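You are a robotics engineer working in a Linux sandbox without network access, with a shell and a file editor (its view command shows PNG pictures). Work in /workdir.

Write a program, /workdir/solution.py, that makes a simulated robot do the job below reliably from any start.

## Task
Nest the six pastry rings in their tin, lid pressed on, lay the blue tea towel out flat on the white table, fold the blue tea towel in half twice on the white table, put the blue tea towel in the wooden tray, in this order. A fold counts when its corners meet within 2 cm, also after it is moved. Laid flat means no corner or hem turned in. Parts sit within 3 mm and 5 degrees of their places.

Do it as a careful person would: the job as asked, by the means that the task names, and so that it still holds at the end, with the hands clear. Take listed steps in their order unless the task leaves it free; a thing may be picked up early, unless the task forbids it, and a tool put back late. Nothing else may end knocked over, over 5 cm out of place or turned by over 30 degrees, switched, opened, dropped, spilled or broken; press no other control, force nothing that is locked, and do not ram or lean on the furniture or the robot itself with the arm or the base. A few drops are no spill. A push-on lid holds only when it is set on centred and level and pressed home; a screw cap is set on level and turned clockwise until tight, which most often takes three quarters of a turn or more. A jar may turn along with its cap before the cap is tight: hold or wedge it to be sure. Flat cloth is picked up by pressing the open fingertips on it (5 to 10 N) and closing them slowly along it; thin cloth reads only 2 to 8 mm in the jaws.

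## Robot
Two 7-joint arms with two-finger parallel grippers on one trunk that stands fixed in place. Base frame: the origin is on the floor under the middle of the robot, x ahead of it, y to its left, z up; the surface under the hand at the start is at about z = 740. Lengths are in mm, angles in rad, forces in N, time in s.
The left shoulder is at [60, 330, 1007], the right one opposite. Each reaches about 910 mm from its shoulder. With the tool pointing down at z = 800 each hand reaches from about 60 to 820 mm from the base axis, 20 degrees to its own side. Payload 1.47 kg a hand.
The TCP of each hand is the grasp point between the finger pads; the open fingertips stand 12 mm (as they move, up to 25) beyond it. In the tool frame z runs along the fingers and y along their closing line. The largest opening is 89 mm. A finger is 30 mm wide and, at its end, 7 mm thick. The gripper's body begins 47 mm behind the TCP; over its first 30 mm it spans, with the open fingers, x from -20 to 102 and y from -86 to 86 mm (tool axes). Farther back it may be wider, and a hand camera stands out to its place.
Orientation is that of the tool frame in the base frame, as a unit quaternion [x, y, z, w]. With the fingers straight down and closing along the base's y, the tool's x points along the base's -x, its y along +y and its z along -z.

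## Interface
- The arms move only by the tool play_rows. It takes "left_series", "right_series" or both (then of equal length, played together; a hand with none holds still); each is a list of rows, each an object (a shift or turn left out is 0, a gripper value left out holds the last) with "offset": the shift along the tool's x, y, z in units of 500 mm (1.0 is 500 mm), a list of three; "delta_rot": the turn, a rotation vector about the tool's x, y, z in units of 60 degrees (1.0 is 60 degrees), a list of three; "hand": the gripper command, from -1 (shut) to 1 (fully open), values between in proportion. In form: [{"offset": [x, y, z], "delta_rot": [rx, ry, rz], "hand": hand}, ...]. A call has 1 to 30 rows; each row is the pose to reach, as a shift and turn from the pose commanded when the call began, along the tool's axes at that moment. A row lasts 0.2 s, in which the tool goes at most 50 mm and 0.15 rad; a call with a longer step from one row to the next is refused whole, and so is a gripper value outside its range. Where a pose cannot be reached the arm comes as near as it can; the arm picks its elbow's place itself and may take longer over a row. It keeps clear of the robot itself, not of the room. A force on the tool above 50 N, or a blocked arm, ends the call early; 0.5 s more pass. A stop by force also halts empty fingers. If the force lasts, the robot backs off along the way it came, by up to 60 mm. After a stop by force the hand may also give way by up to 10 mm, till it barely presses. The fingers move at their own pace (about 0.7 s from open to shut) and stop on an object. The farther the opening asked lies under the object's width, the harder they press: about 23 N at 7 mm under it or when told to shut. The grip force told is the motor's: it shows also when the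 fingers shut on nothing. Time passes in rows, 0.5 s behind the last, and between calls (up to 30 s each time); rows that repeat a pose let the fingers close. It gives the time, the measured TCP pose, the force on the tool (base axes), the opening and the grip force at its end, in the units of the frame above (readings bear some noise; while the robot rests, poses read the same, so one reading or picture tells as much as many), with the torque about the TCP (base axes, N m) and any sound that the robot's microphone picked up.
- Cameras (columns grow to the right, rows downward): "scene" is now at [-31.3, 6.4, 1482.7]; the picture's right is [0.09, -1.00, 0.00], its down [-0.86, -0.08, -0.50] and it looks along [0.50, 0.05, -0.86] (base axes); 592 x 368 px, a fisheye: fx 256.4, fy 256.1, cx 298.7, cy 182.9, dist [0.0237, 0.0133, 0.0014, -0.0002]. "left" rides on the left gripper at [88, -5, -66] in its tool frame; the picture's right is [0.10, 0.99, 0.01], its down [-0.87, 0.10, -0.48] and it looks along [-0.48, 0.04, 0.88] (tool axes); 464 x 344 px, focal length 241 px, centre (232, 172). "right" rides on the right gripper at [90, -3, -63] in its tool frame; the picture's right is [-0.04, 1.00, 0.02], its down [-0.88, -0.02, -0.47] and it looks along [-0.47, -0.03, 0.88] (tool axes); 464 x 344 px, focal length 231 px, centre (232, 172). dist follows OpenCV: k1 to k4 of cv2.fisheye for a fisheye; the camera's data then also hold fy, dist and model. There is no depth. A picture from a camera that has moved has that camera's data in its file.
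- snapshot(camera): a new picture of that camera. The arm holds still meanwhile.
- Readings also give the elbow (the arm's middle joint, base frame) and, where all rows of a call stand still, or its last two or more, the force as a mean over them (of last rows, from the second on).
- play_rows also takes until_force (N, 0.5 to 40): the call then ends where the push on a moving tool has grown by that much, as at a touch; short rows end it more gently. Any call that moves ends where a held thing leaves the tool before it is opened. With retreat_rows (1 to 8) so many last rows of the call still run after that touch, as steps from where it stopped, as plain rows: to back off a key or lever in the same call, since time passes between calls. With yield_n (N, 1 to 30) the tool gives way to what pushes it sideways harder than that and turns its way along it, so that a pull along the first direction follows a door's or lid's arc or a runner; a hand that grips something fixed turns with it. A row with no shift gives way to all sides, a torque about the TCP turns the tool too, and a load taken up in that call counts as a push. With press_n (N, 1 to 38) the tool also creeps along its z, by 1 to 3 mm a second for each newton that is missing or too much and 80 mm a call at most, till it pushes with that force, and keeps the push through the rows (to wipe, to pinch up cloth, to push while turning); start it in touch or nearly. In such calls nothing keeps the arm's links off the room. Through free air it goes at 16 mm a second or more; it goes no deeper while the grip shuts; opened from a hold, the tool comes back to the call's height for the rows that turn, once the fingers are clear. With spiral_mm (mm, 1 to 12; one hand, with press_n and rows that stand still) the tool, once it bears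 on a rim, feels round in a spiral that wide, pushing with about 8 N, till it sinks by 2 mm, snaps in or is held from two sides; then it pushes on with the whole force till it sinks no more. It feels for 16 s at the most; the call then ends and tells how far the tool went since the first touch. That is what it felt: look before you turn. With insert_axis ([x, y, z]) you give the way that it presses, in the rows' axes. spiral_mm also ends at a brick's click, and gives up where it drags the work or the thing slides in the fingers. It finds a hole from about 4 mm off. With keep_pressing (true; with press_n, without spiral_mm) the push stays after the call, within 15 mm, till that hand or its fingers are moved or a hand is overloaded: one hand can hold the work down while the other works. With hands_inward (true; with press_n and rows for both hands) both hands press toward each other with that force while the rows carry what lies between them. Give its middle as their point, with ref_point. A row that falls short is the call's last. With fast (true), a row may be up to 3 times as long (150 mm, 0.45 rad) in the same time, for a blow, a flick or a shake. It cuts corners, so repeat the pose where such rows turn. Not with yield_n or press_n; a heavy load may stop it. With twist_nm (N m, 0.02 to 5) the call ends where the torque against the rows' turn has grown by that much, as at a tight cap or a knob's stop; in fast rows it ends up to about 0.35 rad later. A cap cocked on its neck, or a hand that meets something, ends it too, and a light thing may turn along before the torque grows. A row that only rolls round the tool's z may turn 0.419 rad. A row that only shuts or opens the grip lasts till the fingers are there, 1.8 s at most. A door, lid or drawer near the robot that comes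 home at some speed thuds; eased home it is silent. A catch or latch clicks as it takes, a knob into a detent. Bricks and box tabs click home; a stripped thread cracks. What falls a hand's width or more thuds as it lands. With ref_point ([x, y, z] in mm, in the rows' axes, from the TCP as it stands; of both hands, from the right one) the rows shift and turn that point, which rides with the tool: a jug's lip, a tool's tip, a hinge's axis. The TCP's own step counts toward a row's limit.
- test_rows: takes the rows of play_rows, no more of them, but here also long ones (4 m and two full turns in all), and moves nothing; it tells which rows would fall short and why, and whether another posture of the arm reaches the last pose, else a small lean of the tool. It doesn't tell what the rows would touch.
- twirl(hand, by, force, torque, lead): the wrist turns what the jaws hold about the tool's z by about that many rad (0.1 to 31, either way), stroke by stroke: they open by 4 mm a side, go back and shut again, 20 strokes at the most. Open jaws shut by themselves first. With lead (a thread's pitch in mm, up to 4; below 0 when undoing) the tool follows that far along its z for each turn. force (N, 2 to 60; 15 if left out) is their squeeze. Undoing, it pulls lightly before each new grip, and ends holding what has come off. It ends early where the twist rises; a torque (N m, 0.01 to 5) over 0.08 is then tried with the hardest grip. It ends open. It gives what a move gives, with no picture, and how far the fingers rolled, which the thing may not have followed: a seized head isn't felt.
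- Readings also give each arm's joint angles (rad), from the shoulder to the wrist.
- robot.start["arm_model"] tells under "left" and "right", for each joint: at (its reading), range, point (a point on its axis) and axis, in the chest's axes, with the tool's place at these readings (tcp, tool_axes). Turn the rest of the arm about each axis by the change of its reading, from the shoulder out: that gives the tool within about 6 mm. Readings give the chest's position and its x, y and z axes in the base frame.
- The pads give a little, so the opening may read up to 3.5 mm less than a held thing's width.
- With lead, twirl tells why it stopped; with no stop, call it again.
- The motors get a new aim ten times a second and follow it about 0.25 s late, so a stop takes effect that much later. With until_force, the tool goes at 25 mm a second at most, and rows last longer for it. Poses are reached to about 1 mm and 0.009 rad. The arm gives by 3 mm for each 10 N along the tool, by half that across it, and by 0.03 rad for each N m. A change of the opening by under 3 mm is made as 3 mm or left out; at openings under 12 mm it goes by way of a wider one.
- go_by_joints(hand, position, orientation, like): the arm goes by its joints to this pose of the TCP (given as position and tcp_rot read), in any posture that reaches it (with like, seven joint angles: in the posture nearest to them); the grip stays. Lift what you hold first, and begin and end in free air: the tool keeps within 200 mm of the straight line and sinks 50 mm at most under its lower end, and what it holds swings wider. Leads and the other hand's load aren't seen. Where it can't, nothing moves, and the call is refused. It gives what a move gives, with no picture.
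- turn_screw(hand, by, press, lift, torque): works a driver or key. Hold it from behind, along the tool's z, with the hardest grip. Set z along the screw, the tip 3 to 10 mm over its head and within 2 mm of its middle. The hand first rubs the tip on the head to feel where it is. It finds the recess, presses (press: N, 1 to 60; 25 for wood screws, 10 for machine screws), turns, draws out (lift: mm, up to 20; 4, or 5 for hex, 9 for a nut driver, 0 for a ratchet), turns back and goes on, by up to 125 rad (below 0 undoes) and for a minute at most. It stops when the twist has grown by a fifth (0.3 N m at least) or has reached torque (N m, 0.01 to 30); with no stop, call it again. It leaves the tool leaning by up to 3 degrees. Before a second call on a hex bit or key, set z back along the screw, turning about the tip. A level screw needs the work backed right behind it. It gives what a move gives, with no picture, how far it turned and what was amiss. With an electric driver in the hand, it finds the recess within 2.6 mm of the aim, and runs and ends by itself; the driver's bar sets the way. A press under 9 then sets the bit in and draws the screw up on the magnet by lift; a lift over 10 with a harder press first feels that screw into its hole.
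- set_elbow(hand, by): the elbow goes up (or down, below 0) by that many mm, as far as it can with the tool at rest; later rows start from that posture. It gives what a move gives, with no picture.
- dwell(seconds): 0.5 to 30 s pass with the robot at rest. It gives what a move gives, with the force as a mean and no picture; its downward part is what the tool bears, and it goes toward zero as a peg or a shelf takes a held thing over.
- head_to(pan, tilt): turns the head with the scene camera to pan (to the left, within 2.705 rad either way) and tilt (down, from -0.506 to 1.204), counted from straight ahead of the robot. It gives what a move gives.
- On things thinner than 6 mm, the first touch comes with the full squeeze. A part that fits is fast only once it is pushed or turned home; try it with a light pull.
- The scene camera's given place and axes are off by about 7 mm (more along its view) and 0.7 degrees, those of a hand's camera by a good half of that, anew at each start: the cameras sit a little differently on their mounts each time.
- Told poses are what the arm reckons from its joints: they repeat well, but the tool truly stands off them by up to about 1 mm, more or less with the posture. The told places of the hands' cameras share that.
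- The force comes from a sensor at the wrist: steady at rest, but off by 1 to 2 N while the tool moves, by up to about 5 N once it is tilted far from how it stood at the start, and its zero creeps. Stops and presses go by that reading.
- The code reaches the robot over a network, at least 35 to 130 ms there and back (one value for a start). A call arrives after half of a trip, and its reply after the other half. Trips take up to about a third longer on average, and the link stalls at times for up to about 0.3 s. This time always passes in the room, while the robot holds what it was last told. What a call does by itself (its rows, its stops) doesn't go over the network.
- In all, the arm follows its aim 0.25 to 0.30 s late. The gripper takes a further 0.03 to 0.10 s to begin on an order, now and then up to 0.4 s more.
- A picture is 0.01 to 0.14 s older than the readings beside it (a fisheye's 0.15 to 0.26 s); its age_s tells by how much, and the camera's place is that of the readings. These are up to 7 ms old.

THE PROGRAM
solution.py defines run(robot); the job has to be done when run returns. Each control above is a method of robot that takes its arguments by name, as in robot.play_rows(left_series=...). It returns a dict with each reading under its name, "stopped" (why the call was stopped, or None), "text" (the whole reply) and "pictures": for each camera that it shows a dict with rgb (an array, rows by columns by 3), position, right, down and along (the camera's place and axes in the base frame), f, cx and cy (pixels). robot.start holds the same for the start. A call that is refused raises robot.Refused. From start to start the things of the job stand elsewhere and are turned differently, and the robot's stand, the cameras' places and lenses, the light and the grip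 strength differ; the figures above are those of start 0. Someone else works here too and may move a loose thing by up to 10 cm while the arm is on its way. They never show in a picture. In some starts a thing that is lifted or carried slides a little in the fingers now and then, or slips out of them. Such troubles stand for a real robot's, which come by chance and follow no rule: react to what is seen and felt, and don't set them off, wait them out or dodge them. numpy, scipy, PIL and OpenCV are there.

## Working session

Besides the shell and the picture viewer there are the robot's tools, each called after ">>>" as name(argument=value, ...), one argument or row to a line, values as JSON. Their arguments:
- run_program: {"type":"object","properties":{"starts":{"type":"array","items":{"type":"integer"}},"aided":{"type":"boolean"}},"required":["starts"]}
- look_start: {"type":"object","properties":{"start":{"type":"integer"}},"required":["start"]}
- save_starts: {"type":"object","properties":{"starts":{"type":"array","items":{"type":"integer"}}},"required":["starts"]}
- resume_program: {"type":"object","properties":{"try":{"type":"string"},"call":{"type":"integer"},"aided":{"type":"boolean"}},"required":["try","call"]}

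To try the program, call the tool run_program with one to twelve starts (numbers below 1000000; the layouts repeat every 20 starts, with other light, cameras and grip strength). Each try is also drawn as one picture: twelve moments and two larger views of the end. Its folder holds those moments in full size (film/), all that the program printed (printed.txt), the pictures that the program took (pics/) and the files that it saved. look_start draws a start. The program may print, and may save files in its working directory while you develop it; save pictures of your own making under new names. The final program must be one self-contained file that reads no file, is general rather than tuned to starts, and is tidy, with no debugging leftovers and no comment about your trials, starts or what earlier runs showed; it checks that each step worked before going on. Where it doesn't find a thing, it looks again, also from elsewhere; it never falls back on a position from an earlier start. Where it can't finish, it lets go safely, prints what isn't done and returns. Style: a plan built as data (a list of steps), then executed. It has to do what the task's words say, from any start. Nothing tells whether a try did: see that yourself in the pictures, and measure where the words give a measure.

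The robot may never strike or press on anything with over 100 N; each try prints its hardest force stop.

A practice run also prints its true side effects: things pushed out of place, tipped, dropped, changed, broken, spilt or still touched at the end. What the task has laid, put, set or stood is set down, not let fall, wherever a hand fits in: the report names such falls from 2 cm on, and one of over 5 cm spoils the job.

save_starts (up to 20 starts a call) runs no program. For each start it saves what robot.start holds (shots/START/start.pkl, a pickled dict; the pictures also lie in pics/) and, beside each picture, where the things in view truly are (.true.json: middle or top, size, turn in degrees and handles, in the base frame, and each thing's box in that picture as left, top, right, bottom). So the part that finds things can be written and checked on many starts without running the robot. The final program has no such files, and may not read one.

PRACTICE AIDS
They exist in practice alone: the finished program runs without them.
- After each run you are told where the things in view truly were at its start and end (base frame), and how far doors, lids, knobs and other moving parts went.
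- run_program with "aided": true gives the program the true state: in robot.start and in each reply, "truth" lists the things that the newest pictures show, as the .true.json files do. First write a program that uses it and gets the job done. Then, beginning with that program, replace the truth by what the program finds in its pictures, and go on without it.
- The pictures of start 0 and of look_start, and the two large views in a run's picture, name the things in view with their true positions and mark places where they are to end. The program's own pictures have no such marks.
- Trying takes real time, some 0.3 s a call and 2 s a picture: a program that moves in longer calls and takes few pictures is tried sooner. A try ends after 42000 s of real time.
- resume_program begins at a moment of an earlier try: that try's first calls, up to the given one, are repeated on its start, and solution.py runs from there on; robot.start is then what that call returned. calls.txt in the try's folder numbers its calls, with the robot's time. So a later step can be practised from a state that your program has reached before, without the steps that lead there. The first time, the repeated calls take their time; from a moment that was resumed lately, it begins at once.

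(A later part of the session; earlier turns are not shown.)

```bash
cd /workdir && cat src/40_rig.py src/50_bench.py
```

```text
# ---------------------------------------------------------------- the robot


class Rig:
    """The robot, moved by tool poses in the base frame."""

    def __init__(self, robot):
        self.robot = robot
        self.now = robot.start
        self.mount = {}
        self.white = {}
        self.aim = {}
        for hand in HANDS:
            outward = bearing(self.position(hand)[:2] - SHOULDER[hand])
            wrist = self.now[f"{hand}_joint angles"][-1] + np.pi
            self.aim[hand] = self.measured(hand, outward + SIDE[hand] * wrist)

    def position(self, hand):
        return np.array(self.now[f"{hand}_position"], float)

    def axes(self, hand):
        return Rotation.from_quat(self.now[f"{hand}_tcp_rot"]).as_matrix()

    def opening(self, hand):
        return float(self.now[f"{hand}_gripper_width"])

    def force(self, hand):
        return np.array(self.now[f"{hand}_contact_force"], float)

    def measured(self, hand, near_yaw=None):
        near_yaw = self.aim[hand][3] if near_yaw is None else near_yaw
        axes = self.axes(hand)
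        lean = unit(axes[:2, 2]) * np.arccos(np.clip(-axes[2, 2], -1, 1))
        yaw = bearing(turn([-lean[1], lean[0], 0]) @ -axes[:, 0])
        position = self.position(hand)
        return pose(position, position[2], near_yaw + wrap(yaw - near_yaw), lean)

    def call(self, control, **arguments):
        reply = getattr(self.robot, control)(**arguments)
        if "left_position" in reply:
            self.now = reply
        return reply

    def look(self, camera):
        picture = self.call("snapshot", camera=camera)["pictures"][camera]
        view = View(picture, self.mount.get(camera))
        view.white = self.white.get(camera)
        if camera in self.mount:
            view.hide_gripper(self.position(camera), self.axes(camera), self.opening(camera), 1.5)
        return view

    def rows(self, hand, path, openings=None):
        origin, axes = self.aim[hand][:3], tool_axes(self.aim[hand])
        rows = [{"offset": ((tool[:3] - origin) @ axes / 500).tolist(),
                 "delta_rot": (turn_vector(axes.T @ tool_axes(tool)) * 3 / np.pi).tolist()}
                for tool in path]
        for row, opening in zip(rows, [] if openings is None else openings):
            row["hand"] = float(np.clip(2 * opening / OPEN - 1, -1, 1))
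        return rows

    def paths(self, goals, step, hold=0):
        """Rows' poses through each hand's waypoints, at most `step` apart and in time with each other."""
        corners = np.array([np.vstack([self.aim[hand], goals[hand]]) for hand in goals])
        legs = []
        for start, end in zip(np.moveaxis(corners, 1, 0), np.moveaxis(corners, 1, 0)[1:]):
            way = np.linalg.norm((end - start).reshape(-1, 2, 3), axis=-1) / [step, 0.13]
            legs.extend(np.linspace(start, end, max(int(np.ceil(way.max() - 1e-6)), 1) + 1)[1:])
        return dict(zip(goals, np.moveaxis(np.array(legs + legs[-1:] * hold), 1, 0)))

    def move(self, goals, step=45.0, hold=0, opening=None, **options):
        """Take the hands through their waypoints; True if nothing ended the move early."""
        paths = self.paths(goals, step, hold)
        count = len(next(iter(paths.values())))
        openings = None if opening is None else np.broadcast_to(opening, count)
        for part in np.array_split(np.arange(count), -(-count // 30)):
            series = {f"{hand}_series": self.rows(hand, path[part], None if opening is None else openings[part])
                      for hand, path in paths.items()}
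            reply = self.call("play_rows", **series, **options)
            early = reply["stopped"] or "out of reach" in reply["text"]
            for hand, path in paths.items():
                reached = np.linalg.norm(path[part, :3] - self.position(hand), axis=1).argmin()
                self.aim[hand] = path[part[reached if early else -1]].copy()
                self.follow(hand, 0.0 if early else 2.5)
            if early:
                return False
        return True

    def follow(self, hand, slack):
        """Rows count from the commanded pose: where the tool is not there, count from the tool."""
        measured = self.measured(hand)
        for part, limit in ((slice(0, 3), slack), (slice(3, 6), 0.02)):
            if distance(measured[part], self.aim[hand][part]) > limit:
                self.aim[hand][part] = measured[part]

    def go(self, hand, *waypoints, **options):
        return self.move({hand: waypoints}, **options)

    def shift(self, hands, xy=(0.0, 0.0), z=0.0, **options):
        return self.move({hand: shifted(self.aim[hand], xy, z) for hand in hands}, **options)

    def grip(self, hands, opening):
        self.shift(hands, opening=opening)


# ---------------------------------------------------------------- getting to know the table

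SWEEPS = ((90, 240), (170, 350), (20, 290))  # depths behind the front edge at which the hands look
CLEAR = 115.0  # a TCP this far over the table passes over everything on it


class Bench:
    """The table and where things stand on it."""

    def __init__(self, robot):
        self.rig = Rig(robot)
        self.z = ROUGH_TABLE_Z
        self.grid = Grid((150, -750), (1050, 750), 5.0)
        self.cloth = np.zeros(self.grid.shape, bool)
        self.table = self.tray = self.tin = None
        self.parts = []

    def travel(self, goals, **options):
        """Go to these poses over the things on the table."""
        ways = {}
        for hand, goal in goals.items():
            ways[hand] = np.array([self.rig.aim[hand], goal, goal])
            ways[hand][:2, 2] = np.maximum(ways[hand][:2, 2], self.z + CLEAR)
        if not self.rig.move(ways, **options):
            raise Stuck("an arm did not get to its place")

    def park(self, *hands):
        goals = {hand: pose((250, 480 * SIDE[hand]), 1080, SIDE[hand] * np.pi / 2) for hand in hands}
        if any(distance(self.rig.aim[hand][:3], goals[hand][:3]) > 20 for hand in hands):
            self.travel(goals, opening=OPEN)

    def sweep(self, depths):
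        """Pictures from both hands as they pass along the table."""
        views = {hand: [] for hand in HANDS}
        for depth, way in zip(depths, (1, -1)):
            for middle in (155, 5, -145)[::way]:
                self.rig.move({hand: reaching(hand, self.table.place((depth, middle + 175 * SIDE[hand])),
                                              self.z + 175, SIDE[hand] * np.pi / 2) for hand in HANDS}, hold=1)
                for hand in HANDS:
                    views[hand].append(self.rig.look(hand))
        return views

    def calibrate(self):
        """Find how the hand cameras sit, from their own fingers against the table."""
        fits = {hand: [] for hand in HANDS}
        for depth, middle in ((90, 155), (90, 5), (180, 80), (240, -60)):
            self.travel({hand: pose(self.table.place((depth, middle + 175 * SIDE[hand])), self.z + 200,
                                    SIDE[hand] * np.pi / 2) for hand in HANDS}, opening=OPEN)
            for hand in HANDS:
                view = self.rig.look(hand)
                fits[hand].append(fit_mount(view, self.rig.position(hand), self.rig.axes(hand), self.rig.opening(hand)))
                self.rig.mount[hand] = max(fits[hand], key=lambda fit: fit[1])[0]
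            if all(max(share for _, share in fits[hand]) > 0.9 for hand in HANDS):
                break

    def note(self, views):
        """Take stock of the parts and of the cloths in a sweep's pictures."""
        parts, votes = [], np.zeros(self.grid.shape)
        for view in views["left"] + views["right"]:
            below = view.position[:2] + 110 * unit(view.axes[2, :2])
            parts += spot_parts(view, Grid.around(below, 230, 1.0), self.z)
            red, blue = view.tints()
            dyed, seen = view.sample(at(self.grid.xy, self.z + 20), np.maximum(blue, 0) - red)
            votes += np.where(dyed > 0.22, 1.0, -1.0) * seen
        self.parts = [part for part in distinct(parts) if self.table.local(part.centre)[0] > -20]
        self.cloth = ndimage.binary_opening(ndimage.binary_closing(votes > 0, iterations=3), iterations=2)
        self.cloth &= self.table.local(self.grid.xy)[..., 0] > 30

    def room(self, xy, without=None):
        """How far places lie from the cloths, the tray and the parts."""
        xy = np.asarray(xy)
        gaps = [self.grid.sample(ndimage.distance_transform_edt(~self.cloth) * self.grid.cell, xy),
                (np.abs(self.tray.local(xy)) - np.divide(TRAY_SIZE, 2)).max(axis=-1)]
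        gaps += [np.linalg.norm(xy - part.centre, axis=-1) - part.radius for part in self.parts if part is not without]
        return np.min(gaps, axis=0)

    def bare_spot(self, near):
        """A free place on the table that both hands reach."""
        xy = self.grid.xy.reshape(-1, 2)
        stretch = np.max([np.linalg.norm(xy - SHOULDER[hand], axis=1) for hand in HANDS], axis=0)
        room = np.minimum(self.room(xy), self.table.local(xy)[:, 0] - 10)
        effort = 0.05 * np.linalg.norm(xy - near, axis=1) + np.maximum(stretch - EASY_REACH + 20, 0)
        return xy[np.argmax(np.minimum(room, 70) - effort)]

    def touch_table(self):
        rig, spot = self.rig, self.bare_spot(self.table.place((150, 0)))
        self.park("right")
        self.travel({"left": tips_at(spot, self.z + 50, np.pi / 2)}, opening=0)
        for rise, step in ((0, 5.0), (4, 1.0)):
            rig.shift(["left"], z=rise)
            if rig.go("left", tips_at(spot, self.z - 25, np.pi / 2), step=step, until_force=3):
                raise Stuck("the table was not felt")
        felt = rig.position("left")[2] - fingertip(0)
        if abs(felt - self.z) > 18:
            raise Stuck("something lay where the table was to be felt")
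        self.z = felt

    def find_tray(self):
        """The tray, roughly from the head and then closely from the right hand."""
        guesses = [Frame(self.table.place((depth, side)), self.table.yaw + yaw) for depth in range(140, 540, 20)
                   for side in range(-800, 200, 20) for yaw in (-0.3, -0.15, 0, 0.15, 0.3)]
        self.park(*HANDS)
        rough, _ = find_tray(self.rig.look("scene"), self.z, guesses)
        self.travel({"right": reaching("right", rough.place((-20, 20)), self.z + 260, rough.yaw - np.pi / 2)})
        self.tray, score = find_tray(self.rig.look("right"), self.z, [rough])
        if score < 0.45:
            raise Stuck("the tray was not found")

    def explore(self):
        self.rig.call("head_to", pan=0.0, tilt=0.9)
        self.park(*HANDS)
        self.table = find_front_edge([self.rig.look("scene")], self.z)
        self.find_tray()
        self.calibrate()
        views = self.sweep(SWEEPS[0])
        self.rig.white = {hand: np.median([table_white(view) for view in views[hand]], axis=0) for hand in HANDS}
        self.note(views)
        self.touch_table()
        self.table = find_front_edge(views["left"] + views["right"], self.z)
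        self.note(views)
```

```bash
cd /workdir && cat src/70_towel.py; cat dev/mk.sh dev/y_base.py dev/y2.py
```

```text
# ---------------------------------------------------------------- handling the towel

HANG = 485.0  # fingertips this far over the table hold the towel clear of it by a short edge


def together(*stations):
    """Each hand's waypoints, from stations that give a pose for each hand."""
    return {hand: [station[hand] for station in stations] for hand in stations[0]}


class Hands:
    """Pinches, carries and lets go of cloth."""

    def __init__(self, bench):
        self.bench, self.rig = bench, bench.rig
        self.inward = {}  # for each hand that holds cloth: where the cloth leaves it, from its yaw

    def spot(self, hand, xy, height, yaw=None, lean=(0.0, 0.0)):
        return reaching(hand, xy, self.bench.z + height, self.rig.aim[hand][3] if yaw is None else yaw, lean)

    def tips(self, hand):
        return self.rig.position(hand) + fingertip(0) * self.rig.axes(hand)[:, 2]

    def span(self):
        return distance(self.tips("left"), self.tips("right"))

    def resting(self, hand, xy, yaw, lean, opening):
        """The pose in which the lowest corner of the open fingertips is just over the table."""
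        tool = self.spot(hand, xy, 0, yaw, lean)
        dip = np.abs(tool_axes(tool)[2, :2]) @ [FINGER_WIDTH / 2, opening / 2]
        return tips_at(xy, self.bench.z + 3.5 + dip, yaw, tool[4:], opening)

    def pinch(self, shapes, opening):
        """Press the open fingertips on the cloth and close them; shapes give each hand's pose by opening."""
        rig = self.rig
        openings = np.r_[[opening] * 4, np.linspace(opening, 0, int(opening / 5.5) + 1)[1:], 0, 0]
        paths = {hand: [shape(width) for width in openings] for hand, shape in shapes.items()}
        self.carry({hand: [shifted(path[0], z=70), path[0]] for hand, path in paths.items()}, step=25, opening=opening)
        rig.move(paths, opening=openings, press_n=7)
        self.inward.update(dict.fromkeys(shapes, 0.0))
        self.carry({hand: shifted(path[-1], z=22) for hand, path in paths.items()})

    def scoop(self, tips, yaws, opening, rise=0.0, beyond=6.0):
        """Pinch at tips: the inner finger pins the cloth, and the outer one sweeps the tip up to it."""
        def shape(hand, width):
            tip, tilt = tips[hand], min(np.arcsin(min(rise / (width + FINGER_THICKNESS), 1.0)), 0.36)
            middle = tip.place + (opening - beyond - np.cos(tilt) * width / 2) * tip.inward
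            tool = self.resting(hand, middle, yaws[hand], tilt * tip.inward, opening)
            return shifted(tool, z=np.sin(tilt) * (width - opening) / 2)

        self.pinch({hand: partial(shape, hand) for hand in tips}, opening)
        self.inward.update({hand: wrap(bearing(tips[hand].inward) - yaws[hand]) for hand in tips})

    def gather(self, places, yaws, opening, leans=None):
        """Pinch up a pleat between both fingers."""
        tools = {hand: self.resting(hand, places[hand], yaws[hand], (leans or {}).get(hand, (0.0, 0.0)), opening)
                 for hand in places}
        self.pinch({hand: lambda _, tool=tool: tool for hand, tool in tools.items()}, opening)

    def carry(self, goals, step=30.0, **options):
        if not self.rig.move(goals, step=step, **options):
            raise Stuck(self.rig.now["stopped"] or "an arm did not get to its place")
        if any(self.rig.opening(hand) < 0.7 for hand in self.inward):
            raise Stuck("the towel is not in the grip")

    def stretch(self, limit):
        """Draw the hands apart till the cloth between them is just taut; gives their distance."""
        rig = self.rig
        apart = unit((self.tips("left") - self.tips("right"))[:2])
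        slack = (rig.force("right") - rig.force("left"))[:2] @ apart
        for _ in range(6):
            way = max(limit - self.span(), 2.0) / 2 * apart
            if rig.move({hand: shifted(rig.aim[hand], SIDE[hand] * way) for hand in HANDS}, step=3, until_force=1.3):
                raise Stuck("the towel did not come taut")
            if (rig.force("right") - rig.force("left"))[:2] @ apart - slack > 1.0:
                break
        span = self.span()
        self.carry({hand: shifted(rig.aim[hand], -4 * SIDE[hand] * apart) for hand in HANDS})
        return span

    def release(self, hands, opening):
        self.rig.grip(hands, opening)
        for hand in hands:
            self.inward.pop(hand, None)


def easy_yaw(hand, xy, yaw, wanted, period=np.pi):
    return min(yaw_choices(hand, xy, yaw, period), key=lambda choice: abs(choice - wanted))


class TowelWork:
    """Spreads the towel in the lane between the tin and the tray, folds it and puts it away."""

    def __init__(self, bench):
        self.bench, self.rig, self.hands = bench, bench.rig, Hands(bench)

    @property
    def lane(self):
        """The frame of the free lane: from the front edge, along its middle."""
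        bench = self.bench
        left = bench.table.local(bench.tin.centre)[1] - LID_RADIUS
        right = bench.table.local(bench.tray.place(rectangle(TRAY_SIZE)))[:, 1].max()
        return Frame(bench.table.place((0, max((left + right) / 2, left - TOWEL_WIDTH / 2 - 55))), bench.table.yaw)

    def border(self, views, centre, half, cell=1.5):
        grid = Grid.around(centre, half, cell)
        return outline(towel_mask(views, grid, self.bench.z + 3), grid)

    def look_down(self, hand, xy, height, yaw):
        """A picture of a place from a hand that stands this high."""
        self.hands.carry({hand: self.hands.spot(hand, xy + (45 - 0.3 * height) * heading(yaw), height, yaw)},
                         step=45, hold=1, opening=OPEN)
        return self.rig.look(hand)

    def take_tip(self, hand, tip, wanted_yaw):
        """Look at a tip from close by and pinch it."""
        yaw = easy_yaw(hand, tip.place, bearing(tip.inward) + np.pi / 2, wanted_yaw)
        border = self.border([self.look_down(hand, tip.place, 125, yaw)], tip.place, 130, 1.0)
        outward = border @ -tip.inward - 3 * np.maximum(np.linalg.norm(border - tip.place, axis=1) - 30, 0)
        close = tip_at(border, int(outward.argmax()))
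        if distance(close.place, tip.place) > 45:
            raise Stuck("the towel's tip was no longer in its place")
        self.hands.scoop({hand: close}, {hand: easy_yaw(hand, close.place, bearing(close.inward) + np.pi / 2, yaw)}, 52)

    def take_any_tip(self):
        """With the right hand, pinch the tip that stands out farthest from the heap."""
        bench = self.bench
        bench.park(*HANDS)
        middle = self.border([self.rig.look("scene")], self.lane.place((300, 0)), 600, 4.0).mean(axis=0)
        border = self.border([self.look_down("right", middle, 330, -np.pi / 2)], middle, 350)

        def merit(tip):
            room = min(distance(tip.place, bench.tin.centre) - LID_RADIUS, bench.table.local(tip.place)[0] + 15,
                       (np.abs(bench.tray.local(tip.place)) - np.divide(TRAY_SIZE, 2)).max())
            return (distance(tip.place, border.mean(axis=0)) - 30 * tip.angle - 10 * max(30 - room, 0)
                    - max(distance(tip.place, SHOULDER["right"]) - EASY_REACH, 0))

        tips = find_tips(border) or [farthest_tip(border, direction) for direction in DIRECTIONS[::18]]
        self.take_tip("right", max(tips, key=merit), -np.pi)

    def take_lowest_corner(self):
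        """Let the towel hang, draw its lowest corner out over the table and pinch it with the left hand."""
        hands, lane = self.hands, self.lane

        def holder(side, height):
            return hands.spot("right", lane.place((140, side)), height)

        yaw = lane.yaw + 1.5 * np.pi
        hands.carry({"right": [hands.spot("right", hands.tips("right"), 150), holder(100, 600)]})
        hands.carry({"left": hands.spot("left", lane.place((140, 330)), 170, yaw, 0.45 * heading(yaw))}, step=45, hold=2)
        view = self.rig.look("left")
        red, blue = view.tints()
        sheet = Grid((-60, -40), (340, 400), 4.0).xy
        dye, seen = view.sample(at(lane.place(sheet * [1, 0] + [0, 100]), self.bench.z + sheet[..., 1]), blue - red)
        hanging = ndimage.binary_opening((dye > 0.25) & seen)
        length = np.clip(600 - sheet[hanging, 1].min(initial=300), 300, 560)
        log('length',length)
        hands.carry({"right": [holder(140, length + 30), holder(10, length - 40), holder(-220, length - 215)]}, step=25)
        border = self.border([self.look_down("left", lane.place((140, 90)), 250, yaw)], lane.place((140, 60)), 250)
        self.take_tip("left", farthest_tip(border, lane.axes[1]), np.pi)

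    def take_next_corner(self):
        """Lay the two loose corners on the table and move the right hand to the one at the left hand's short edge."""
        hands, lane = self.hands, self.lane

        def ridge(depth, height, span):
            return {hand: hands.spot(hand, lane.place((depth, SIDE[hand] * span / 2 - 40)), height) for hand in HANDS}

        span = hands.span()
        hands.carry({"left": hands.spot("left", hands.tips("left"), 120)})
        hands.carry(ridge(60, 330, span))
        span = hands.stretch(600) - 10
        hands.carry(together(ridge(20, 330, span), ridge(120, 255, span), ridge(340, 115, span)), step=25)
        hands.carry({"right": hands.spot("right", lane.place((350, -190)), 45)})
        hands.release(["right"], 50)
        self.rig.shift(["right"], z=150)
        corner = hands.tips("left")
        border = self.border([self.look_down("right", lane.place((140, -20)), 260, lane.yaw - np.pi)], lane.place((140, 0)), 300)
        tips = [tip for tip in find_tips(border) if lane.local(tip.place)[0] < 260]
        log('tips',[(r1(t.place),round(t.angle,2),round(distance(at(t.place,self.bench.z),corner))) for t in tips])
        tip = min(tips, key=lambda tip: abs(distance(at(tip.place, self.bench.z), corner) - 290), default=None)
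        if tip is None:
            raise Stuck("no loose corner came to lie on the table")
        self.take_tip("right", tip, -np.pi / 2)

    def edge(self, depth, height, span, turned=None, lean=0.0):
        """Both hands on a short edge that runs across the lane."""
        lane, hands = self.lane, self.hands
        return {hand: hands.spot(hand, lane.place((depth, SIDE[hand] * span / 2)), height,
                                 None if turned is None else lane.yaw + SIDE[hand] * turned, lean * lane.axes[0])
                for hand in HANDS}

    def open_out(self):
        """Hang the towel by a short edge and lay the other one flat near the table's front."""
        hands = self.hands
        hands.carry(together(self.edge(230, 200, 250), self.edge(200, HANG, 250)))
        span = hands.stretch(TOWEL_WIDTH + 15) - 8
        if span < TOWEL_WIDTH - 75:
            raise Stuck("the hands do not hold the ends of a short edge")
        hands.carry(together(*[self.edge(depth, height, span) for depth, height in
                               ((-45, HANG), (-45, 430), (60, 390), (390, 220), (400, 120), (350, 35))]))
        hands.release(HANDS, 50)
        self.rig.shift(HANDS, z=110)

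    def lay_flat(self):
        """Take the towel up by its two near corners and draw it flat over the table's front edge."""
        hands, lane = self.hands, self.lane
        hands.carry(self.edge(110, 170, 420, np.pi / 2), step=45, hold=1, opening=OPEN)
        border = self.border([self.rig.look(hand) for hand in HANDS], lane.place((120, 0)), 300, 1.0)
        tips = {hand: farthest_tip(border, heading(lane.yaw + SIDE[hand] * 0.75 * np.pi)) for hand in HANDS}
        log('corners',tips); towel('before')
        if abs(distance(tips["left"].place, tips["right"].place) - TOWEL_WIDTH) > 30:
            raise Stuck("the towel's near corners do not lie open")
        hands.scoop(tips, {hand: bearing(tips[hand].inward) + SIDE[hand] * np.pi / 2 for hand in HANDS}, 52)
        snap(self.rig,'left','pinched'); snap(self.rig,'right','pinched'); towel('pinched')
        span = hands.span()
        hands.carry(together(self.edge(200, 200, span, 1.2), self.edge(200, HANG, span, np.pi / 2)))
        span = hands.stretch(TOWEL_WIDTH + 15) - 8
        hands.carry(together(*[self.edge(depth, height, span, turned, lean) for depth, height, turned, lean in (
            (-45, HANG, 1.57, 0), (-45, 430, 1.57, 0), (60, 385, 1.57, 0), (250, 180, 1.57, 0), (410, 50, 2.1, 0), (470, 16, 2.36, 0.3))]))
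        snap(self.rig,'left','laid'); snap(self.rig,'right','laid'); towel('laid')
        hands.release(HANDS, 30)
        hands.carry(together(self.edge(490, 30, span + 50, 2.36, 0.3), self.edge(470, 90, span + 50, 2.36, 0.3)), step=20)
        snap(self.rig,'left','released'); snap(self.rig,'right','released'); towel('released')


#!/bin/bash
# usage: mk.sh experiment.py  -> solution.py = src + helpers + experiment
cd /workdir; cat src/*.py dev/x_base.py "$@" > solution.py; python3 -m py_compile solution.py
import inspect as _insp, traceback
def _fmt(x):
    if isinstance(x,Part): return 'Part(%s r%.0f %.2f)'%(r1(x.centre),x.radius,x.score)
    if isinstance(x,Frame): return 'Frame(%s %.1f)'%(r1(x.origin),np.degrees(x.yaw))
    if isinstance(x,np.ndarray): return str(r1(x)) if x.size<13 else 'array%s'%(x.shape,)
    if isinstance(x,(float,np.floating)): return '%.2f'%x
    if isinstance(x,(tuple,list)): return '('+', '.join(map(_fmt,x[:12]))+')'
    if isinstance(x,dict): return '{'+', '.join(k+':'+_fmt(v) for k,v in x.items())+'}'
    if isinstance(x,(View,Grid)) or hasattr(x,'rig'): return '.'
    return str(x)[:300]
def traced(f,name,after=None):
    def w(*a,**k):
        old=STATE['tag']; STATE['tag']=name
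        try: r=f(*a,**k)
        finally: STATE['tag']=old
        log('<',name,_fmt(a),'->',_fmt(r),after(*a) if after else ''); return r
    return w
def trace(cls,*names,after=None):
    for n in names:
        if cls is None: globals()[n]=traced(globals()[n],n,after)
        else: setattr(cls,n,traced(getattr(cls,n),n,after))
def tintruth(*a):
    if 'ring tin' not in TRUTH: return ''
    c=np.array(TRUTH['ring tin']['centre'])
    return 'TRUE tin %s '%c[:2]+' '.join('%s%s/%s'%(k[:7],(np.array(t['centre'])-c).astype(int),t.get('tilt')) for k,t in TRUTH.items() if ('pastry' in k or 'lid' in k) and distance(t['centre'][:2],c[:2])<45)
trace(Bench,'touch_table','find_tray','note','calibrate',after=lambda b,*a:_fmt((b.z,b.table,b.tray,b.parts)))
trace(TinWork,'inspect','pick','set_down','centre_ring','lower_into_tin')
trace(TinWork,'measure_nested','fetch',after=lambda t,*a:_fmt((t.tin,t.hollow))+tintruth())
trace(None,'trace_nested')
def _tw(*a):
    t=TRUTH.get('blue tea towel'); return 'TOWEL %s open %s'%(np.array(t['own_corners']).astype(int).tolist(),t['lies_open']) if t else ''
trace(TowelWork,*[n for n in vars(TowelWork) if n.startswith(('take_','open_','lay_','fold_','put_','measure','check'))],after=_tw)
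trace(Hands,'stretch','scoop',after=lambda h,*a:_fmt([h.rig.opening(k) for k in HANDS]))
def save_state(b):
    log('STATE',STATE['calls'],repr(dict(z=float(b.z),table=(b.table.origin.tolist(),float(b.table.yaw)),tray=(b.tray.origin.tolist(),float(b.tray.yaw)),tin=b.tin.centre.tolist(),mount={h:m.tolist() for h,m in b.rig.mount.items()},white={h:m.tolist() for h,m in b.rig.white.items()})))
def load_state(b,s):
    b.z=s['z']; b.table=Frame(np.array(s['table'][0]),s['table'][1]); b.tray=Frame(np.array(s['tray'][0]),s['tray'][1]); b.tin=Part(np.array(s['tin']),TIN_RADIUS,1); b.rig.mount={h:np.array(m) for h,m in s['mount'].items()}; b.rig.white={h:np.array(m) for h,m in s['white'].items()}
def run(robot):
    b=Bench(robot); t=TinWork(b); w=TowelWork(b)
    for name,f in [('explore',b.explore)]+[(n,lambda r=r:t.nest(r)) for n,r in zip(RING_NAMES,RING_RADII)]+[('lid',t.close)]:
        for k in range(4):
            try: log('STEP',name); f(); break
            except Stuck as e: log('STUCK',e); print('STUCK',name,e); t.tin=None
        else: return
    b.park(*HANDS); save_state(b)
    try:
        for f in (w.take_any_tip,w.take_lowest_corner,w.take_next_corner,w.open_out,w.lay_flat):
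            f(); snap(b.rig,'scene','after'); towel('after')
    except Stuck as e: log('STUCK',e); print('STUCK',e); snap(b.rig,'scene','stuck'); towel('stuck')
```

```bash
cd /workdir && cat src/60_tin.py; cat dev/x_base.py
```

```text
# ---------------------------------------------------------------- the rings and the lid

GRIP_DEPTH = 9.0
CARRY = 45.0  # a carried part's lower edge, over the table
AHEAD = 50.0  # the TCP stands this far beyond a part that its camera looks at
TIN_YAW = np.pi / 2
CENTRED = 1.6


class TinWork:
    """Nests the rings and closes the tin. The left hand does it; the right one hands over far parts."""

    def __init__(self, bench):
        self.bench, self.rig = bench, bench.rig
        self.tin = None
        self.hollow = np.zeros(2)  # the innermost ring's centre, from the tin's

    def grip_yaw(self, hand, part):
        """The yaw at which the fingers, and the camera's view, are freest of the part's neighbours."""
        half = grip_radius(part.radius)
        fingers = [(x, side * (half + y)) for x in (-15, 0, 15) for y in (2, 10, 22) for side in (1, -1)]
        yaws = np.array(yaw_choices(hand, part.centre, self.rig.aim[hand][3], np.pi / 12))
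        room = self.bench.room([Frame(part.centre, yaw).place(fingers + [(-half - 30, 0)]) for yaw in yaws], part)
        room = np.minimum(room, 12)
        return yaws[np.argmax(room.min(axis=1) + room.mean(axis=1) - np.abs(yaws - self.rig.aim[hand][3]))]

    def inspect(self, part):
        """Look at a part from close by: the part as it is now, and the hand that stands over it."""
        bench = self.bench
        for _ in range(3):
            near = distance(part.centre, SHOULDER["left"]) < EASY_REACH or part.centre[1] > 0
            hand = "left" if near or part.radius == TIN_RADIUS else "right"
            yaw = TIN_YAW if part.radius == TIN_RADIUS else self.grip_yaw(hand, part)
            bench.park(OTHER[hand])
            bench.travel({hand: reaching(hand, part.centre + 0.7 * AHEAD * heading(yaw), bench.z + 90, yaw)}, opening=OPEN)
            expected = part
            seen = spot_parts(self.rig.look(hand), Grid.around(expected.centre, 150, 0.7), bench.z)
            part = min(seen, key=lambda other: distance(other.centre, expected.centre), default=None)
            bench.parts = distinct(seen + [old for old in bench.parts if distance(old.centre, expected.centre) > 55])
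            if part is None or distance(part.centre, expected.centre) > 40:
                break
            if distance(part.centre, expected.centre) < 8 and part.radius == expected.radius and part in bench.parts:
                return part, hand
        return None, None

    def locate(self, radius):
        """The part with this radius, and the hand over it; the table is searched again if it has gone."""
        bench = self.bench
        for depths in (None, *SWEEPS):
            if depths:
                bench.park(*HANDS)
                bench.note(bench.sweep(depths))
            tried = []
            for _ in range(4):
                likely = [part for part in bench.parts if abs(part.radius - radius) < 5
                          and (part.radius == LID_RADIUS) == (radius == LID_RADIUS)
                          and all(distance(part.centre, place) > 15 for place in tried)]
                if likely:
                    best = max(likely, key=lambda part: part.score - 0.15 * abs(part.radius - radius))
                    tried.append(best.centre)
                    part, hand = self.inspect(best)
                    if part and part.radius == radius:
                        return part, hand
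        raise Stuck("a part was not found")

    def holding(self, hand, radius):
        return -4.5 < self.rig.opening(hand) - 2 * grip_radius(radius) < 2.5

    def grip_pose(self, radius, xy, lift, yaw):
        """The pose that holds a part with its lower edge this far over the table."""
        top = KNOB_TOP if radius == LID_RADIUS else RING_HEIGHT
        return tips_at(xy, self.bench.z + lift + top - GRIP_DEPTH, yaw, opening=2 * grip_radius(radius))

    def pick(self, hand, part):
        rig, width = self.rig, 2 * grip_radius(part.radius)
        grip = self.grip_pose(part.radius, part.centre, 0, rig.aim[hand][3])
        rig.go(hand, shifted(grip, z=60), shifted(grip, z=GRIP_DEPTH + 16), step=25, opening=width + 13)
        if not rig.go(hand, grip, step=5, until_force=6):
            raise Stuck("the fingers met something beside a part")
        rig.grip([hand], width - 8)
        rig.go(hand, shifted(grip, z=CARRY), step=20)
        if not self.holding(hand, part.radius):
            raise Stuck("a part was not in the grip")

    def carry(self, hand, part, xy, yaw):
        """Carry a part low over the table, round the cloths and away from the edge."""
        bench, start, goal = self.bench, self.rig.aim[hand], self.grip_pose(part.radius, xy, CARRY, yaw)
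        bends = Grid.around((start + goal) / 2, 180, 30).xy.reshape(-1, 2)
        ways = np.concatenate([np.linspace(start[:2], bends, 15), np.linspace(bends, goal[:2], 15)])
        gaps = bench.grid.sample(ndimage.distance_transform_edt(~bench.cloth) * bench.grid.cell, ways)
        crowded = np.maximum(part.radius + 25 - np.minimum(gaps, bench.table.local(ways)[..., 0]), 0).sum(axis=0)
        bend = (start + goal) / 2
        bend[:2] = bends[np.argmin(crowded + np.linalg.norm(np.diff(ways, axis=0), axis=-1).sum(axis=0))]
        arrived = self.rig.go(hand, bend, goal, step=30, hold=1)
        part.centre = self.rig.position(hand)[:2]
        if not (arrived and self.holding(hand, part.radius)):
            raise Stuck("a part did not arrive in the grip")

    def set_down(self, hand, part):
        rig, spot = self.rig, self.bench.bare_spot(part.centre)
        self.carry(hand, part, spot, SIDE[hand] * np.pi / 2)
        rig.shift([hand], z=-CARRY - 1, step=4, until_force=3)
        rig.grip([hand], 2 * grip_radius(part.radius) + 13)
        rig.shift([hand], z=60)

    def fetch(self, radius):
        """Bring a part over the tin in the left hand."""
        self.tin = self.tin or self.locate(TIN_RADIUS)[0]
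        part, hand = self.locate(radius)
        self.pick(hand, part)
        if hand == "right":
            self.set_down(hand, part)
            return self.fetch(radius)
        self.carry(hand, part, self.tin.centre + AHEAD * heading(TIN_YAW), TIN_YAW)
        centre, score = trace_tin(self.rig.look(hand), self.tin.centre, self.bench.z, 4.0)
        if score < 0.33:
            self.set_down(hand, part)
            raise Stuck("the tin was no longer in its place")
        self.tin.centre = centre
        return part

    def lower_into_tin(self, part, entry, seat, lift, slack):
        """Let a part in at one place and down to another; if it jams, put it back on the table."""
        rig = self.rig
        over, inside, down = (self.grip_pose(part.radius, xy, height, TIN_YAW) for xy, height in
                              ((entry, TIN_HEIGHT + 5), (entry, max(lift, RING_HEIGHT - 2)), (seat, lift)))
        rig.go("left", shifted(over, z=3), step=25)
        rig.follow("left", 0.0)
        rig.go("left", over, inside, down, step=3, until_force=4)
        if not self.holding("left", part.radius):
            raise Stuck("a part left the grip over the tin")
        if rig.position("left")[2] > down[2] + slack:
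            rig.go("left", shifted(over, z=3), step=20)
            self.set_down("left", part)
            raise Stuck("a part did not go into its place")
        self.bench.parts.remove(part)

    def look_at_tin(self):
        place = self.tin.centre + AHEAD * heading(TIN_YAW)
        self.rig.go("left", shifted(self.rig.aim["left"], z=20), pose(place, self.bench.z + 95, TIN_YAW), step=30, hold=1)
        return self.rig.look("left")

    def measure_nested(self, radius):
        """Whether this ring stands on the tin's floor; notes where."""
        view = self.look_at_tin()
        self.tin.centre, _ = trace_tin(view, self.tin.centre, self.bench.z, 5.0)
        centre, score = trace_nested(view, self.tin.centre, radius, self.bench.z + TIN_FLOOR)
        if score > 0.34:
            self.hollow = centre - self.tin.centre
        return score > 0.34

    def centre_ring(self, radius, overshoot):
        """Dip a corner of the shut fingers into the innermost ring and push it to the middle."""
        tilt, depth, ahead = 0.75, 3.0, heading(TIN_YAW)
        section = Frame(np.zeros(2), TIN_YAW).place(rectangle((2 * depth, 2 * FINGER_THICKNESS)))
        push = -unit(self.hollow)
        reach = overshoot + min(np.sqrt((corner @ push) ** 2 + (radius - WALL) ** 2 - corner @ corner) - corner @ push
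                                for corner in section)

        def corner_at(offset, z):
            middle = self.tin.centre + offset + FINGER_WIDTH / 2 * np.cos(tilt) * -ahead
            top = self.bench.z + TIN_FLOOR + RING_HEIGHT
            return tips_at(middle, top + z + FINGER_WIDTH / 2 * np.sin(tilt), TIN_YAW, -tilt * ahead)

        self.rig.go("left", corner_at(self.hollow, 25), corner_at(self.hollow, 8), opening=0)
        self.rig.follow("left", 0.0)
        self.rig.go("left", corner_at(self.hollow, -depth), corner_at(reach * push, -depth), step=2, until_force=4)
        self.rig.go("left", corner_at((reach - 1) * push, 25), step=15)

    def nest(self, radius):
        if self.tin is None:
            self.tin, _ = self.locate(TIN_RADIUS)
            nested = self.measure_nested(radius)
        else:
            nested = False
        if not nested:
            ring = self.fetch(radius)
            entry = self.tin.centre + self.hollow
            seat = entry - self.hollow * min(1.0, 1.0 / (np.linalg.norm(self.hollow) + 1e-9))
            fits = np.hypot(radius + 3.5 + FINGER_THICKNESS, FINGER_WIDTH / 2) < TIN_RADIUS - WALL
            tips = 1.0 + (TIN_FLOOR + RING_HEIGHT if fits else TIN_HEIGHT)
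            self.lower_into_tin(ring, entry, seat, tips + GRIP_DEPTH - RING_HEIGHT, 8.0)
            self.rig.grip(["left"], 2 * radius + 5)
        for overshoot in (0.6, 1.1, 1.6, 1.0):
            if not self.measure_nested(radius):
                raise Stuck("the ring does not stand in the tin")
            if np.linalg.norm(self.hollow) < CENTRED:
                return
            self.centre_ring(radius, overshoot)
        raise Stuck("the ring stays off centre")

    def close(self):
        rig, lid = self.rig, self.fetch(LID_RADIUS)
        self.lower_into_tin(lid, self.tin.centre, self.tin.centre, LID_SEAT, 4.0)
        for force in (14, 22, 30, 38, 38):
            rig.shift(["left"], hold=7, press_n=force)
            if "snap" in rig.now["text"]:
                break
        else:
            rig.shift(["left"], z=20, step=10)
            self.bench.parts.append(lid)
            self.set_down("left", lid)
            raise Stuck("the lid did not snap on")
        self.bench.tin = self.tin
        rig.grip(["left"], 45)
        rig.shift(["left"], z=60)


def grip_radius(radius):
    return KNOB_RADIUS if radius == LID_RADIUS else radius


# ---- experiment helpers (never in the final program)
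import time, pickle
LOG=open('log.txt','w')
def log(*a): print(*a,file=LOG,flush=True)
def r1(a): return np.round(np.asarray(a,float),1).tolist()
TRUTH={}
_call=Rig.call
STATE=dict(n=0,calls=0,tag='')
def call(self,control,**kw):
    t=time.time(); r=_call(self,control,**kw); STATE['calls']+=1
    for th in (r.get('truth') or []): TRUTH[th['name']]=th
    if control=='snapshot':
        STATE['n']+=1
        pickle.dump(dict(pic=r['pictures'][kw['camera']],truth=r.get('truth'),mount=self.mount.get(kw['camera']),white=self.white.get(kw['camera']),now={k:v for k,v in self.now.items() if k not in('pictures','truth')}),open('snap_%03d_%s_%s.pkl'%(STATE['n'],kw['camera'],STATE['tag']),'wb'))
        log('  #%d snap %d %s'%(STATE['calls'],STATE['n'],kw['camera']))
    elif 'left_position' in r:
        hs=[h for h in HANDS if h+'_series' in kw or kw.get('hand')==h]
        log('  #%d'%STATE['calls'],control[:4],len(kw.get(hs[0]+'_series',[])) if hs else '',{k:v for k,v in kw.items() if 'series' not in k and k not in('like','orientation')} or '','t=%.0f real %.1f'%(r['time'],time.time()-t),(r['stopped'] or '')[-110:-40],'REACH '+r['text'][max(0,r['text'].find('out of reach')-40):][:230] if 'out of reach' in r['text'] else '','HEARD '+r['text'].split('heard')[1][:20] if 'heard' in r['text'] else '',*[(h[0],r1(r[h+'_position']),r[h+'_contact_force'],r[h+'_gripper_width']) for h in hs])
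    return r
Rig.call=call
def snap(g,cam,tag=''):
    STATE['tag']=tag; v=g.look(cam); STATE['tag']=''; return v
def towel(tag=''):
    t=TRUTH['blue tea towel']; c=np.array(t['own_corners'])
    log('TOWEL',tag,c.astype(int).tolist(),'open',t['lies_open'],'top',t['top_z'],'sides',[int(distance(c[i],c[(i+1)%4])) for i in range(4)],{k:v for k,v in t.items() if k not in('name','centre','corners','own_corners','lies_open','top_z','box')})
    return c
def begin(robot):
    for th in (robot.start.get('truth') or []): TRUTH[th['name']]=th
    return Rig(robot)
_paths=Rig.paths
def paths(self,goals,step,hold=0):
    P=_paths(self,goals,step,hold); n=len(next(iter(P.values())))
    Q={h:P.get(h,[self.aim[h]]*n) for h in HANDS}
    c=min(clearance(a,b) for a,b in zip(Q['left'],Q['right'])); sl=min(arm_slack(h,t) for h in P for t in P[h])
    if c<25 or sl<-6: log('  ! clearance %.0f slack %.0f'%(c,sl))
    return P
Rig.paths=paths
```

```bash
cd /workdir && cat dev/x17.py dev/x18.py dev/x15h.py dev/x16.py dev/lg.sh dev/pm.py dev/top.py dev/common.py; cat src/32_scene.py | head -30
```

```text
def run(robot):
    g=begin(robot); Z=740
    g.shift(HANDS,z=80); snap(g,'scene'); c=towel('flat')[:,:2]; c[3]=c[0]+c[2]-c[1]
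    u=unit(c[3]+c[2]-c[0]-c[1]); a=bearing(u); v=heading(a+np.pi/2); m=c.mean(axis=0)+u*3
    pinch2(g,{k:(m+v*SIDE[k]*149,a+SIDE[k]*1.57) for k in HANDS},Z,44)
    def both(m,a,d,h,half=148,lean=(0,0),yaw=(1.57,-1.57),out=(0,0)): return {k:reaching(k,m+heading(a)*d+heading(a+np.pi/2)*half*SIDE[k],Z+h,a+yaw[i],heading(a)*lean[i]-heading(a+np.pi/2)*SIDE[k]*out[i]) for i,k in enumerate(HANDS)}
    g.move(both(m,a,0,235),step=30)
    m=np.array([560,0.]); b=np.radians(-60)
    g.move(seq(*[both(m,t,150*f,235) for f in(0.25,0.5,0.75,1) for t in [a+(b-a)*f]]),step=25); a=b
    g.move(seq(both(m,a,150,215),both(m,a,125,185),both(m,a,20,80,lean=(.2,.2)),both(m,a,-70,25,lean=(.5,.5)),both(m,a,-95,12,lean=(.5,.5))),step=25)
    g.grip(HANDS,24); g.move(seq(both(m,a,-115,50,lean=(.4,.4)),both(m,a,60,150,148))); snap(g,'left','fold1'); snap(g,'right','fold1'); c=towel('fold1'); log(gaps(c)); c=c[:,:2]
    v=unit(c[0]-c[1]); a=bearing(v); u=heading(a-np.pi/2); e=(c[0]+c[1])/2; log('s',(c[1]-c[2])@u,(c[0]-c[3])@u,'lat',(c[1]-c[2])@v)
    Y=(1.57,1.57-2*np.pi); R=e-u*14; L=e-u*222; m=(R+L)/2
    g.move(both(m,0,0,180,170)); g.move(both(m,a,0,120,150,yaw=Y))
    pinch2(g,{'left':(L,a+Y[0]),'right':(R,a+Y[1],-u*0.4)},Z,46)
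    snap(g,'left','pinched'); snap(g,'right','pinched')
    g.move(both(m,a,0,160,103,yaw=Y,out=(0,.4)),step=25,hold=2); snap(g,'scene','hang2'); log(gaps(towel('hang2')))
    g.move(seq(*[both(m,a,d,h,103,(l,l),Y,(0,.4)) for d,h,l in((110,160,0),(110,140,0),(85,115,0),(10,50,0.3),(-40,25,0.6),(-80,18,0.6))]),step=20); snap(g,'scene','laid2'); log(gaps(towel('laid2')))
    g.grip(HANDS,28); g.move(seq(both(m,a,-105,55,103,(.6,.6),Y,(0,.4)),both(m,a,0,160,110,(0,0),Y))); snap(g,'left','fold2'); snap(g,'right','fold2'); c=towel('fold2'); log(gaps(c)); log(TRUTH['blue tea towel'])
def tpinch(g,h,edge,inward,Z,inset,tilt,w,press):
    yaw=near_yaw(g,h,edge,bearing(-inward)); xy=edge+inward*(inset+15*np.cos(tilt))
    P=lambda z,s=0: tips_at(xy+inward*s,Z+z+15*np.sin(tilt),yaw,inward*tilt,w)
    g.go(h,P(50),opening=w); g.go(h,P(3),step=25)
    ops=np.r_[[w]*4,np.linspace(w,0,9)[1:],0,0]; path=[P(3,0.02*k) for k in range(len(ops))]
    g.call('play_rows',**{h+'_series':g.rows(h,path,ops)},press_n=press); g.follow(h,0)
    g.go(h,P(40),hold=1); snap(g,h,'t%.1f_i%d_p%d'%(tilt,inset,press)); log('RESULT',inset,tilt,w,press,g.opening(h))
    g.grip([h],50); g.go(h,P(60))
def run(robot):
    g=begin(robot); Z=740
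    g.go('left',pose((400,380),Z+250,1.0))
    for k,(inset,tilt,w,press) in enumerate(TRIALS):
        snap(g,'scene'); c=towel()[:,:2]; v=unit(c[0]-c[1]); u=heading(bearing(v)-np.pi/2)
        if k<3: tpinch(g,'right',c[1]+v*(165,60,255)[k],-u,Z,inset,tilt,w,press)
        else: tpinch(g,'right',c[2]-u*(70,150)[k-3],v,Z,inset,tilt,w,press)
def scoop_pose(inner,inward,z,yaw,o,rise,w):
    tilt=min(np.arcsin(min(rise/(o+7),1)),0.36)
    return tips_at(inner-inward*np.cos(tilt)*o/2,z+rise-np.sin(tilt)*o/2,yaw,inward*tilt,w)
def scoop(g,h,edge,inward,yaw,Z,rise,w=70,out=6,press=7,n=13):
    inner=edge+inward*(w-out)
    g.go(h,scoop_pose(inner,inward,Z+60,yaw,w,rise,w),opening=w); g.go(h,scoop_pose(inner,inward,Z+2,yaw,w,rise,w),step=25)
    r=g.call('play_rows',**{h+'_series':g.rows(h,[g.aim[h]]*5)},press_n=press); g.follow(h,0); log('torque',r[h+'_wrist_torque'],np.dot(r[h+'_wrist_torque'][:2],heading(bearing(inward)+np.pi/2)))
    z0=g.aim[h][2]-scoop_pose(inner,inward,0,yaw,w,rise,w)[2]; log('z0',z0)
    ops=np.r_[[w]*2,np.linspace(w,0,n)[1:],0,0]
    path=[scoop_pose(inner,inward,z0,yaw,max(o,12),rise,w) for o in ops]
    g.call('play_rows',**{h+'_series':g.rows(h,path,ops)},press_n=press); g.aim[h]=path[-1]; g.follow(h,0)
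    g.go(h,tips_at(inner,Z+25,yaw,inward*0.36))
    return inner
def run(robot):
    g=begin(robot); Z=740
    b=np.radians(50); e=heading(b); T=np.array([566,-459.])+e*60; y=g.aim['right'][3]
    def P(s,h,l=0): return reaching('right',T+e*s,Z+6+h,y,e*l)
    g.go('right',P(235,215),P(195,180),P(90,70,0.1),P(25,32,0.0),P(0,16,-0.6),step=20); snap(g,'right','laid'); log(gaps(towel('laid')))
    g.grip(['right'],30); snap(g,'right','open'); log(gaps(towel('open')))
    g.go('right',P(0,45,-0.6),opening=80); snap(g,'right','open2'); log(gaps(towel('open2')))
    g.go('right',P(0,90,-0.4),tips_at((600,-330),Z+200,y)); snap(g,'right','end'); log(gaps(towel('end')))
#!/bin/bash
# cloth part of the logs, short
for d in "$@"; do echo == $d; sed -n '/^STATE/,$p' $d/log.txt | grep -v -E "^  #|^STATE|^< (take|open|lay|fold)" | sed -E 's/Tip\(place=array//g; s/inward=array//g; s/([0-9]\.[0-9]{2})[0-9]+/\1/g; s/ +/ /g; s/ \{\}$//' | cut -c1-210; done
import sys, cv2, numpy as np, pickle
# usage: pm.py out scale cols pkl-files...
out,sc,cols=sys.argv[1],float(sys.argv[2]),int(sys.argv[3])
ims=[]
for f in sys.argv[4:]:
    im=pickle.load(open(f,'rb'))['pic']['rgb'][:,:,::-1]; im=cv2.resize(im,None,fx=sc,fy=sc,interpolation=cv2.INTER_CUBIC if sc>1 else cv2.INTER_AREA)
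    cv2.putText(im,f.split('/')[-1][5:-4],(4,14),0,0.45,(0,255,255),1); ims.append(im)
H=max(i.shape[0] for i in ims);W=max(i.shape[1] for i in ims)
ims=[cv2.copyMakeBorder(i,0,H-i.shape[0],0,W-i.shape[1],0) for i in ims]
while len(ims)%cols: ims.append(np.zeros_like(ims[0]))
cv2.imwrite(out,np.vstack([np.hstack(ims[j:j+cols]) for j in range(0,len(ims),cols)]))
exec(open('/workdir/dev/common.py').read())
# usage: top.py Z cx cy half cell cols pkls
Z,cx,cy,half,cell,cols=map(float,sys.argv[1:7]); ims=[]
for f in sys.argv[7:]:
    d=pickle.load(open(f,'rb')); v=View(d['pic'],d.get('mount')); G=Grid.around((cx,cy),half,cell)
    im,seen=v.sample(at(G.xy,Z)); im=np.clip(im*1.4*seen[...,None],0,255).astype(np.uint8).copy()
    for t in d['truth'] or []:
        if 'towel' in t['name']:
            for c in t['own_corners']:
                i=G.index(v.on_plane(v.project(np.array(c)),Z)); cv2.circle(im,(int(i[1]),int(i[0])),2,(255,0,0),-1)
    ims.append(im)
show(ims,int(cols),labels=[f.split('snap_')[1] for f in sys.argv[7:]])
import sys,glob,pickle,json,time
for _f in sorted(glob.glob('/workdir/src/*.py')): exec(compile(open(_f).read(),_f,'exec'))
def shot(i):
    s=pickle.load(open(f'/workdir/shots/{i}/start.pkl','rb')); th={}
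    for c in ('scene','left','right'):
        for t in json.load(open(f'/workdir/shots/{i}/pics/000_{c}.true.json'))['things']: th[t['name']]=t
    return s,th
def load(f):
    d=pickle.load(open(f,'rb')); return d['pic'],{t['name']:t for t in d['truth'] or []},d['now']
def show(ims,cols,out='/workdir/view/a.png',sc=1,labels=None,flip=True):
    o=[]
    for k,im in enumerate(ims):
        im=np.clip(im,0,255).astype(np.uint8)
        if im.ndim==2: im=np.dstack([im]*3)
        if flip: im=im[::-1,::-1]
        im=cv2.resize(np.ascontiguousarray(im[:,:,::-1]),None,fx=sc,fy=sc,interpolation=cv2.INTER_AREA if sc<1 else cv2.INTER_CUBIC)
        if labels is not None: cv2.putText(im,str(labels[k]),(4,14),0,0.45,(0,255,255),1)
        o.append(im)
    H=max(i.shape[0] for i in o);W=max(i.shape[1] for i in o)
    o=[cv2.copyMakeBorder(i,0,H-i.shape[0],0,W-i.shape[1],0) for i in o]
    while len(o)%cols: o.append(np.zeros_like(o[0]))
    cv2.imwrite(out,np.vstack([np.hstack(o[j:j+cols]) for j in range(0,len(o),cols)]))
def alltruth(d):
    t={}
    for f in sorted(glob.glob(d+'/snap*.pkl'))[:13][::-1]: t.update(load(f)[1])
    return t
def mk(f):
    d=pickle.load(open(f,'rb')); n=d['now']; cam=f.split('snap_')[1].split('_')[1]; v=View(d['pic'],d.get('mount')); v.white=d.get('white')
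    if cam!='scene': v.hide_gripper(np.array(n[cam+'_position']),Rotation.from_quat(n[cam+'_tcp_rot']).as_matrix(),n[cam+'_gripper_width'],1.5 if d.get('mount') is not None else 6)
    return v,{t['name']:t for t in d['truth'] or []},n
# ---------------------------------------------------------------- the table and the tray


@dataclass
class Frame:
    """A place on the table with a direction; local coordinates run ahead and to the left."""
    origin: np.ndarray
    yaw: float

    @property
    def axes(self):
        return heading(self.yaw + np.array([0, np.pi / 2]))

    def place(self, local):
        return self.origin + np.asarray(local, float) @ self.axes

    def local(self, xy):
        return (np.asarray(xy, float)[..., :2] - self.origin) @ self.axes.T


def rectangle(size):
    """Corners about the origin, counter-clockwise from the near right one."""
    return np.array([(-1, -1), (1, -1), (1, 1), (-1, 1)]) * np.asarray(size) / 2


def find_front_edge(views, z):
    """The table's frame: its origin lies on the front edge, straight ahead of the robot."""
    depths, across = np.arange(170.0, 450.0, 2.0), np.arange(-260.0, 400.0, 6.0)
    yaws = np.radians(np.arange(-14, 14.1, 0.25))
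    rise = np.zeros((len(yaws), len(depths)))
```

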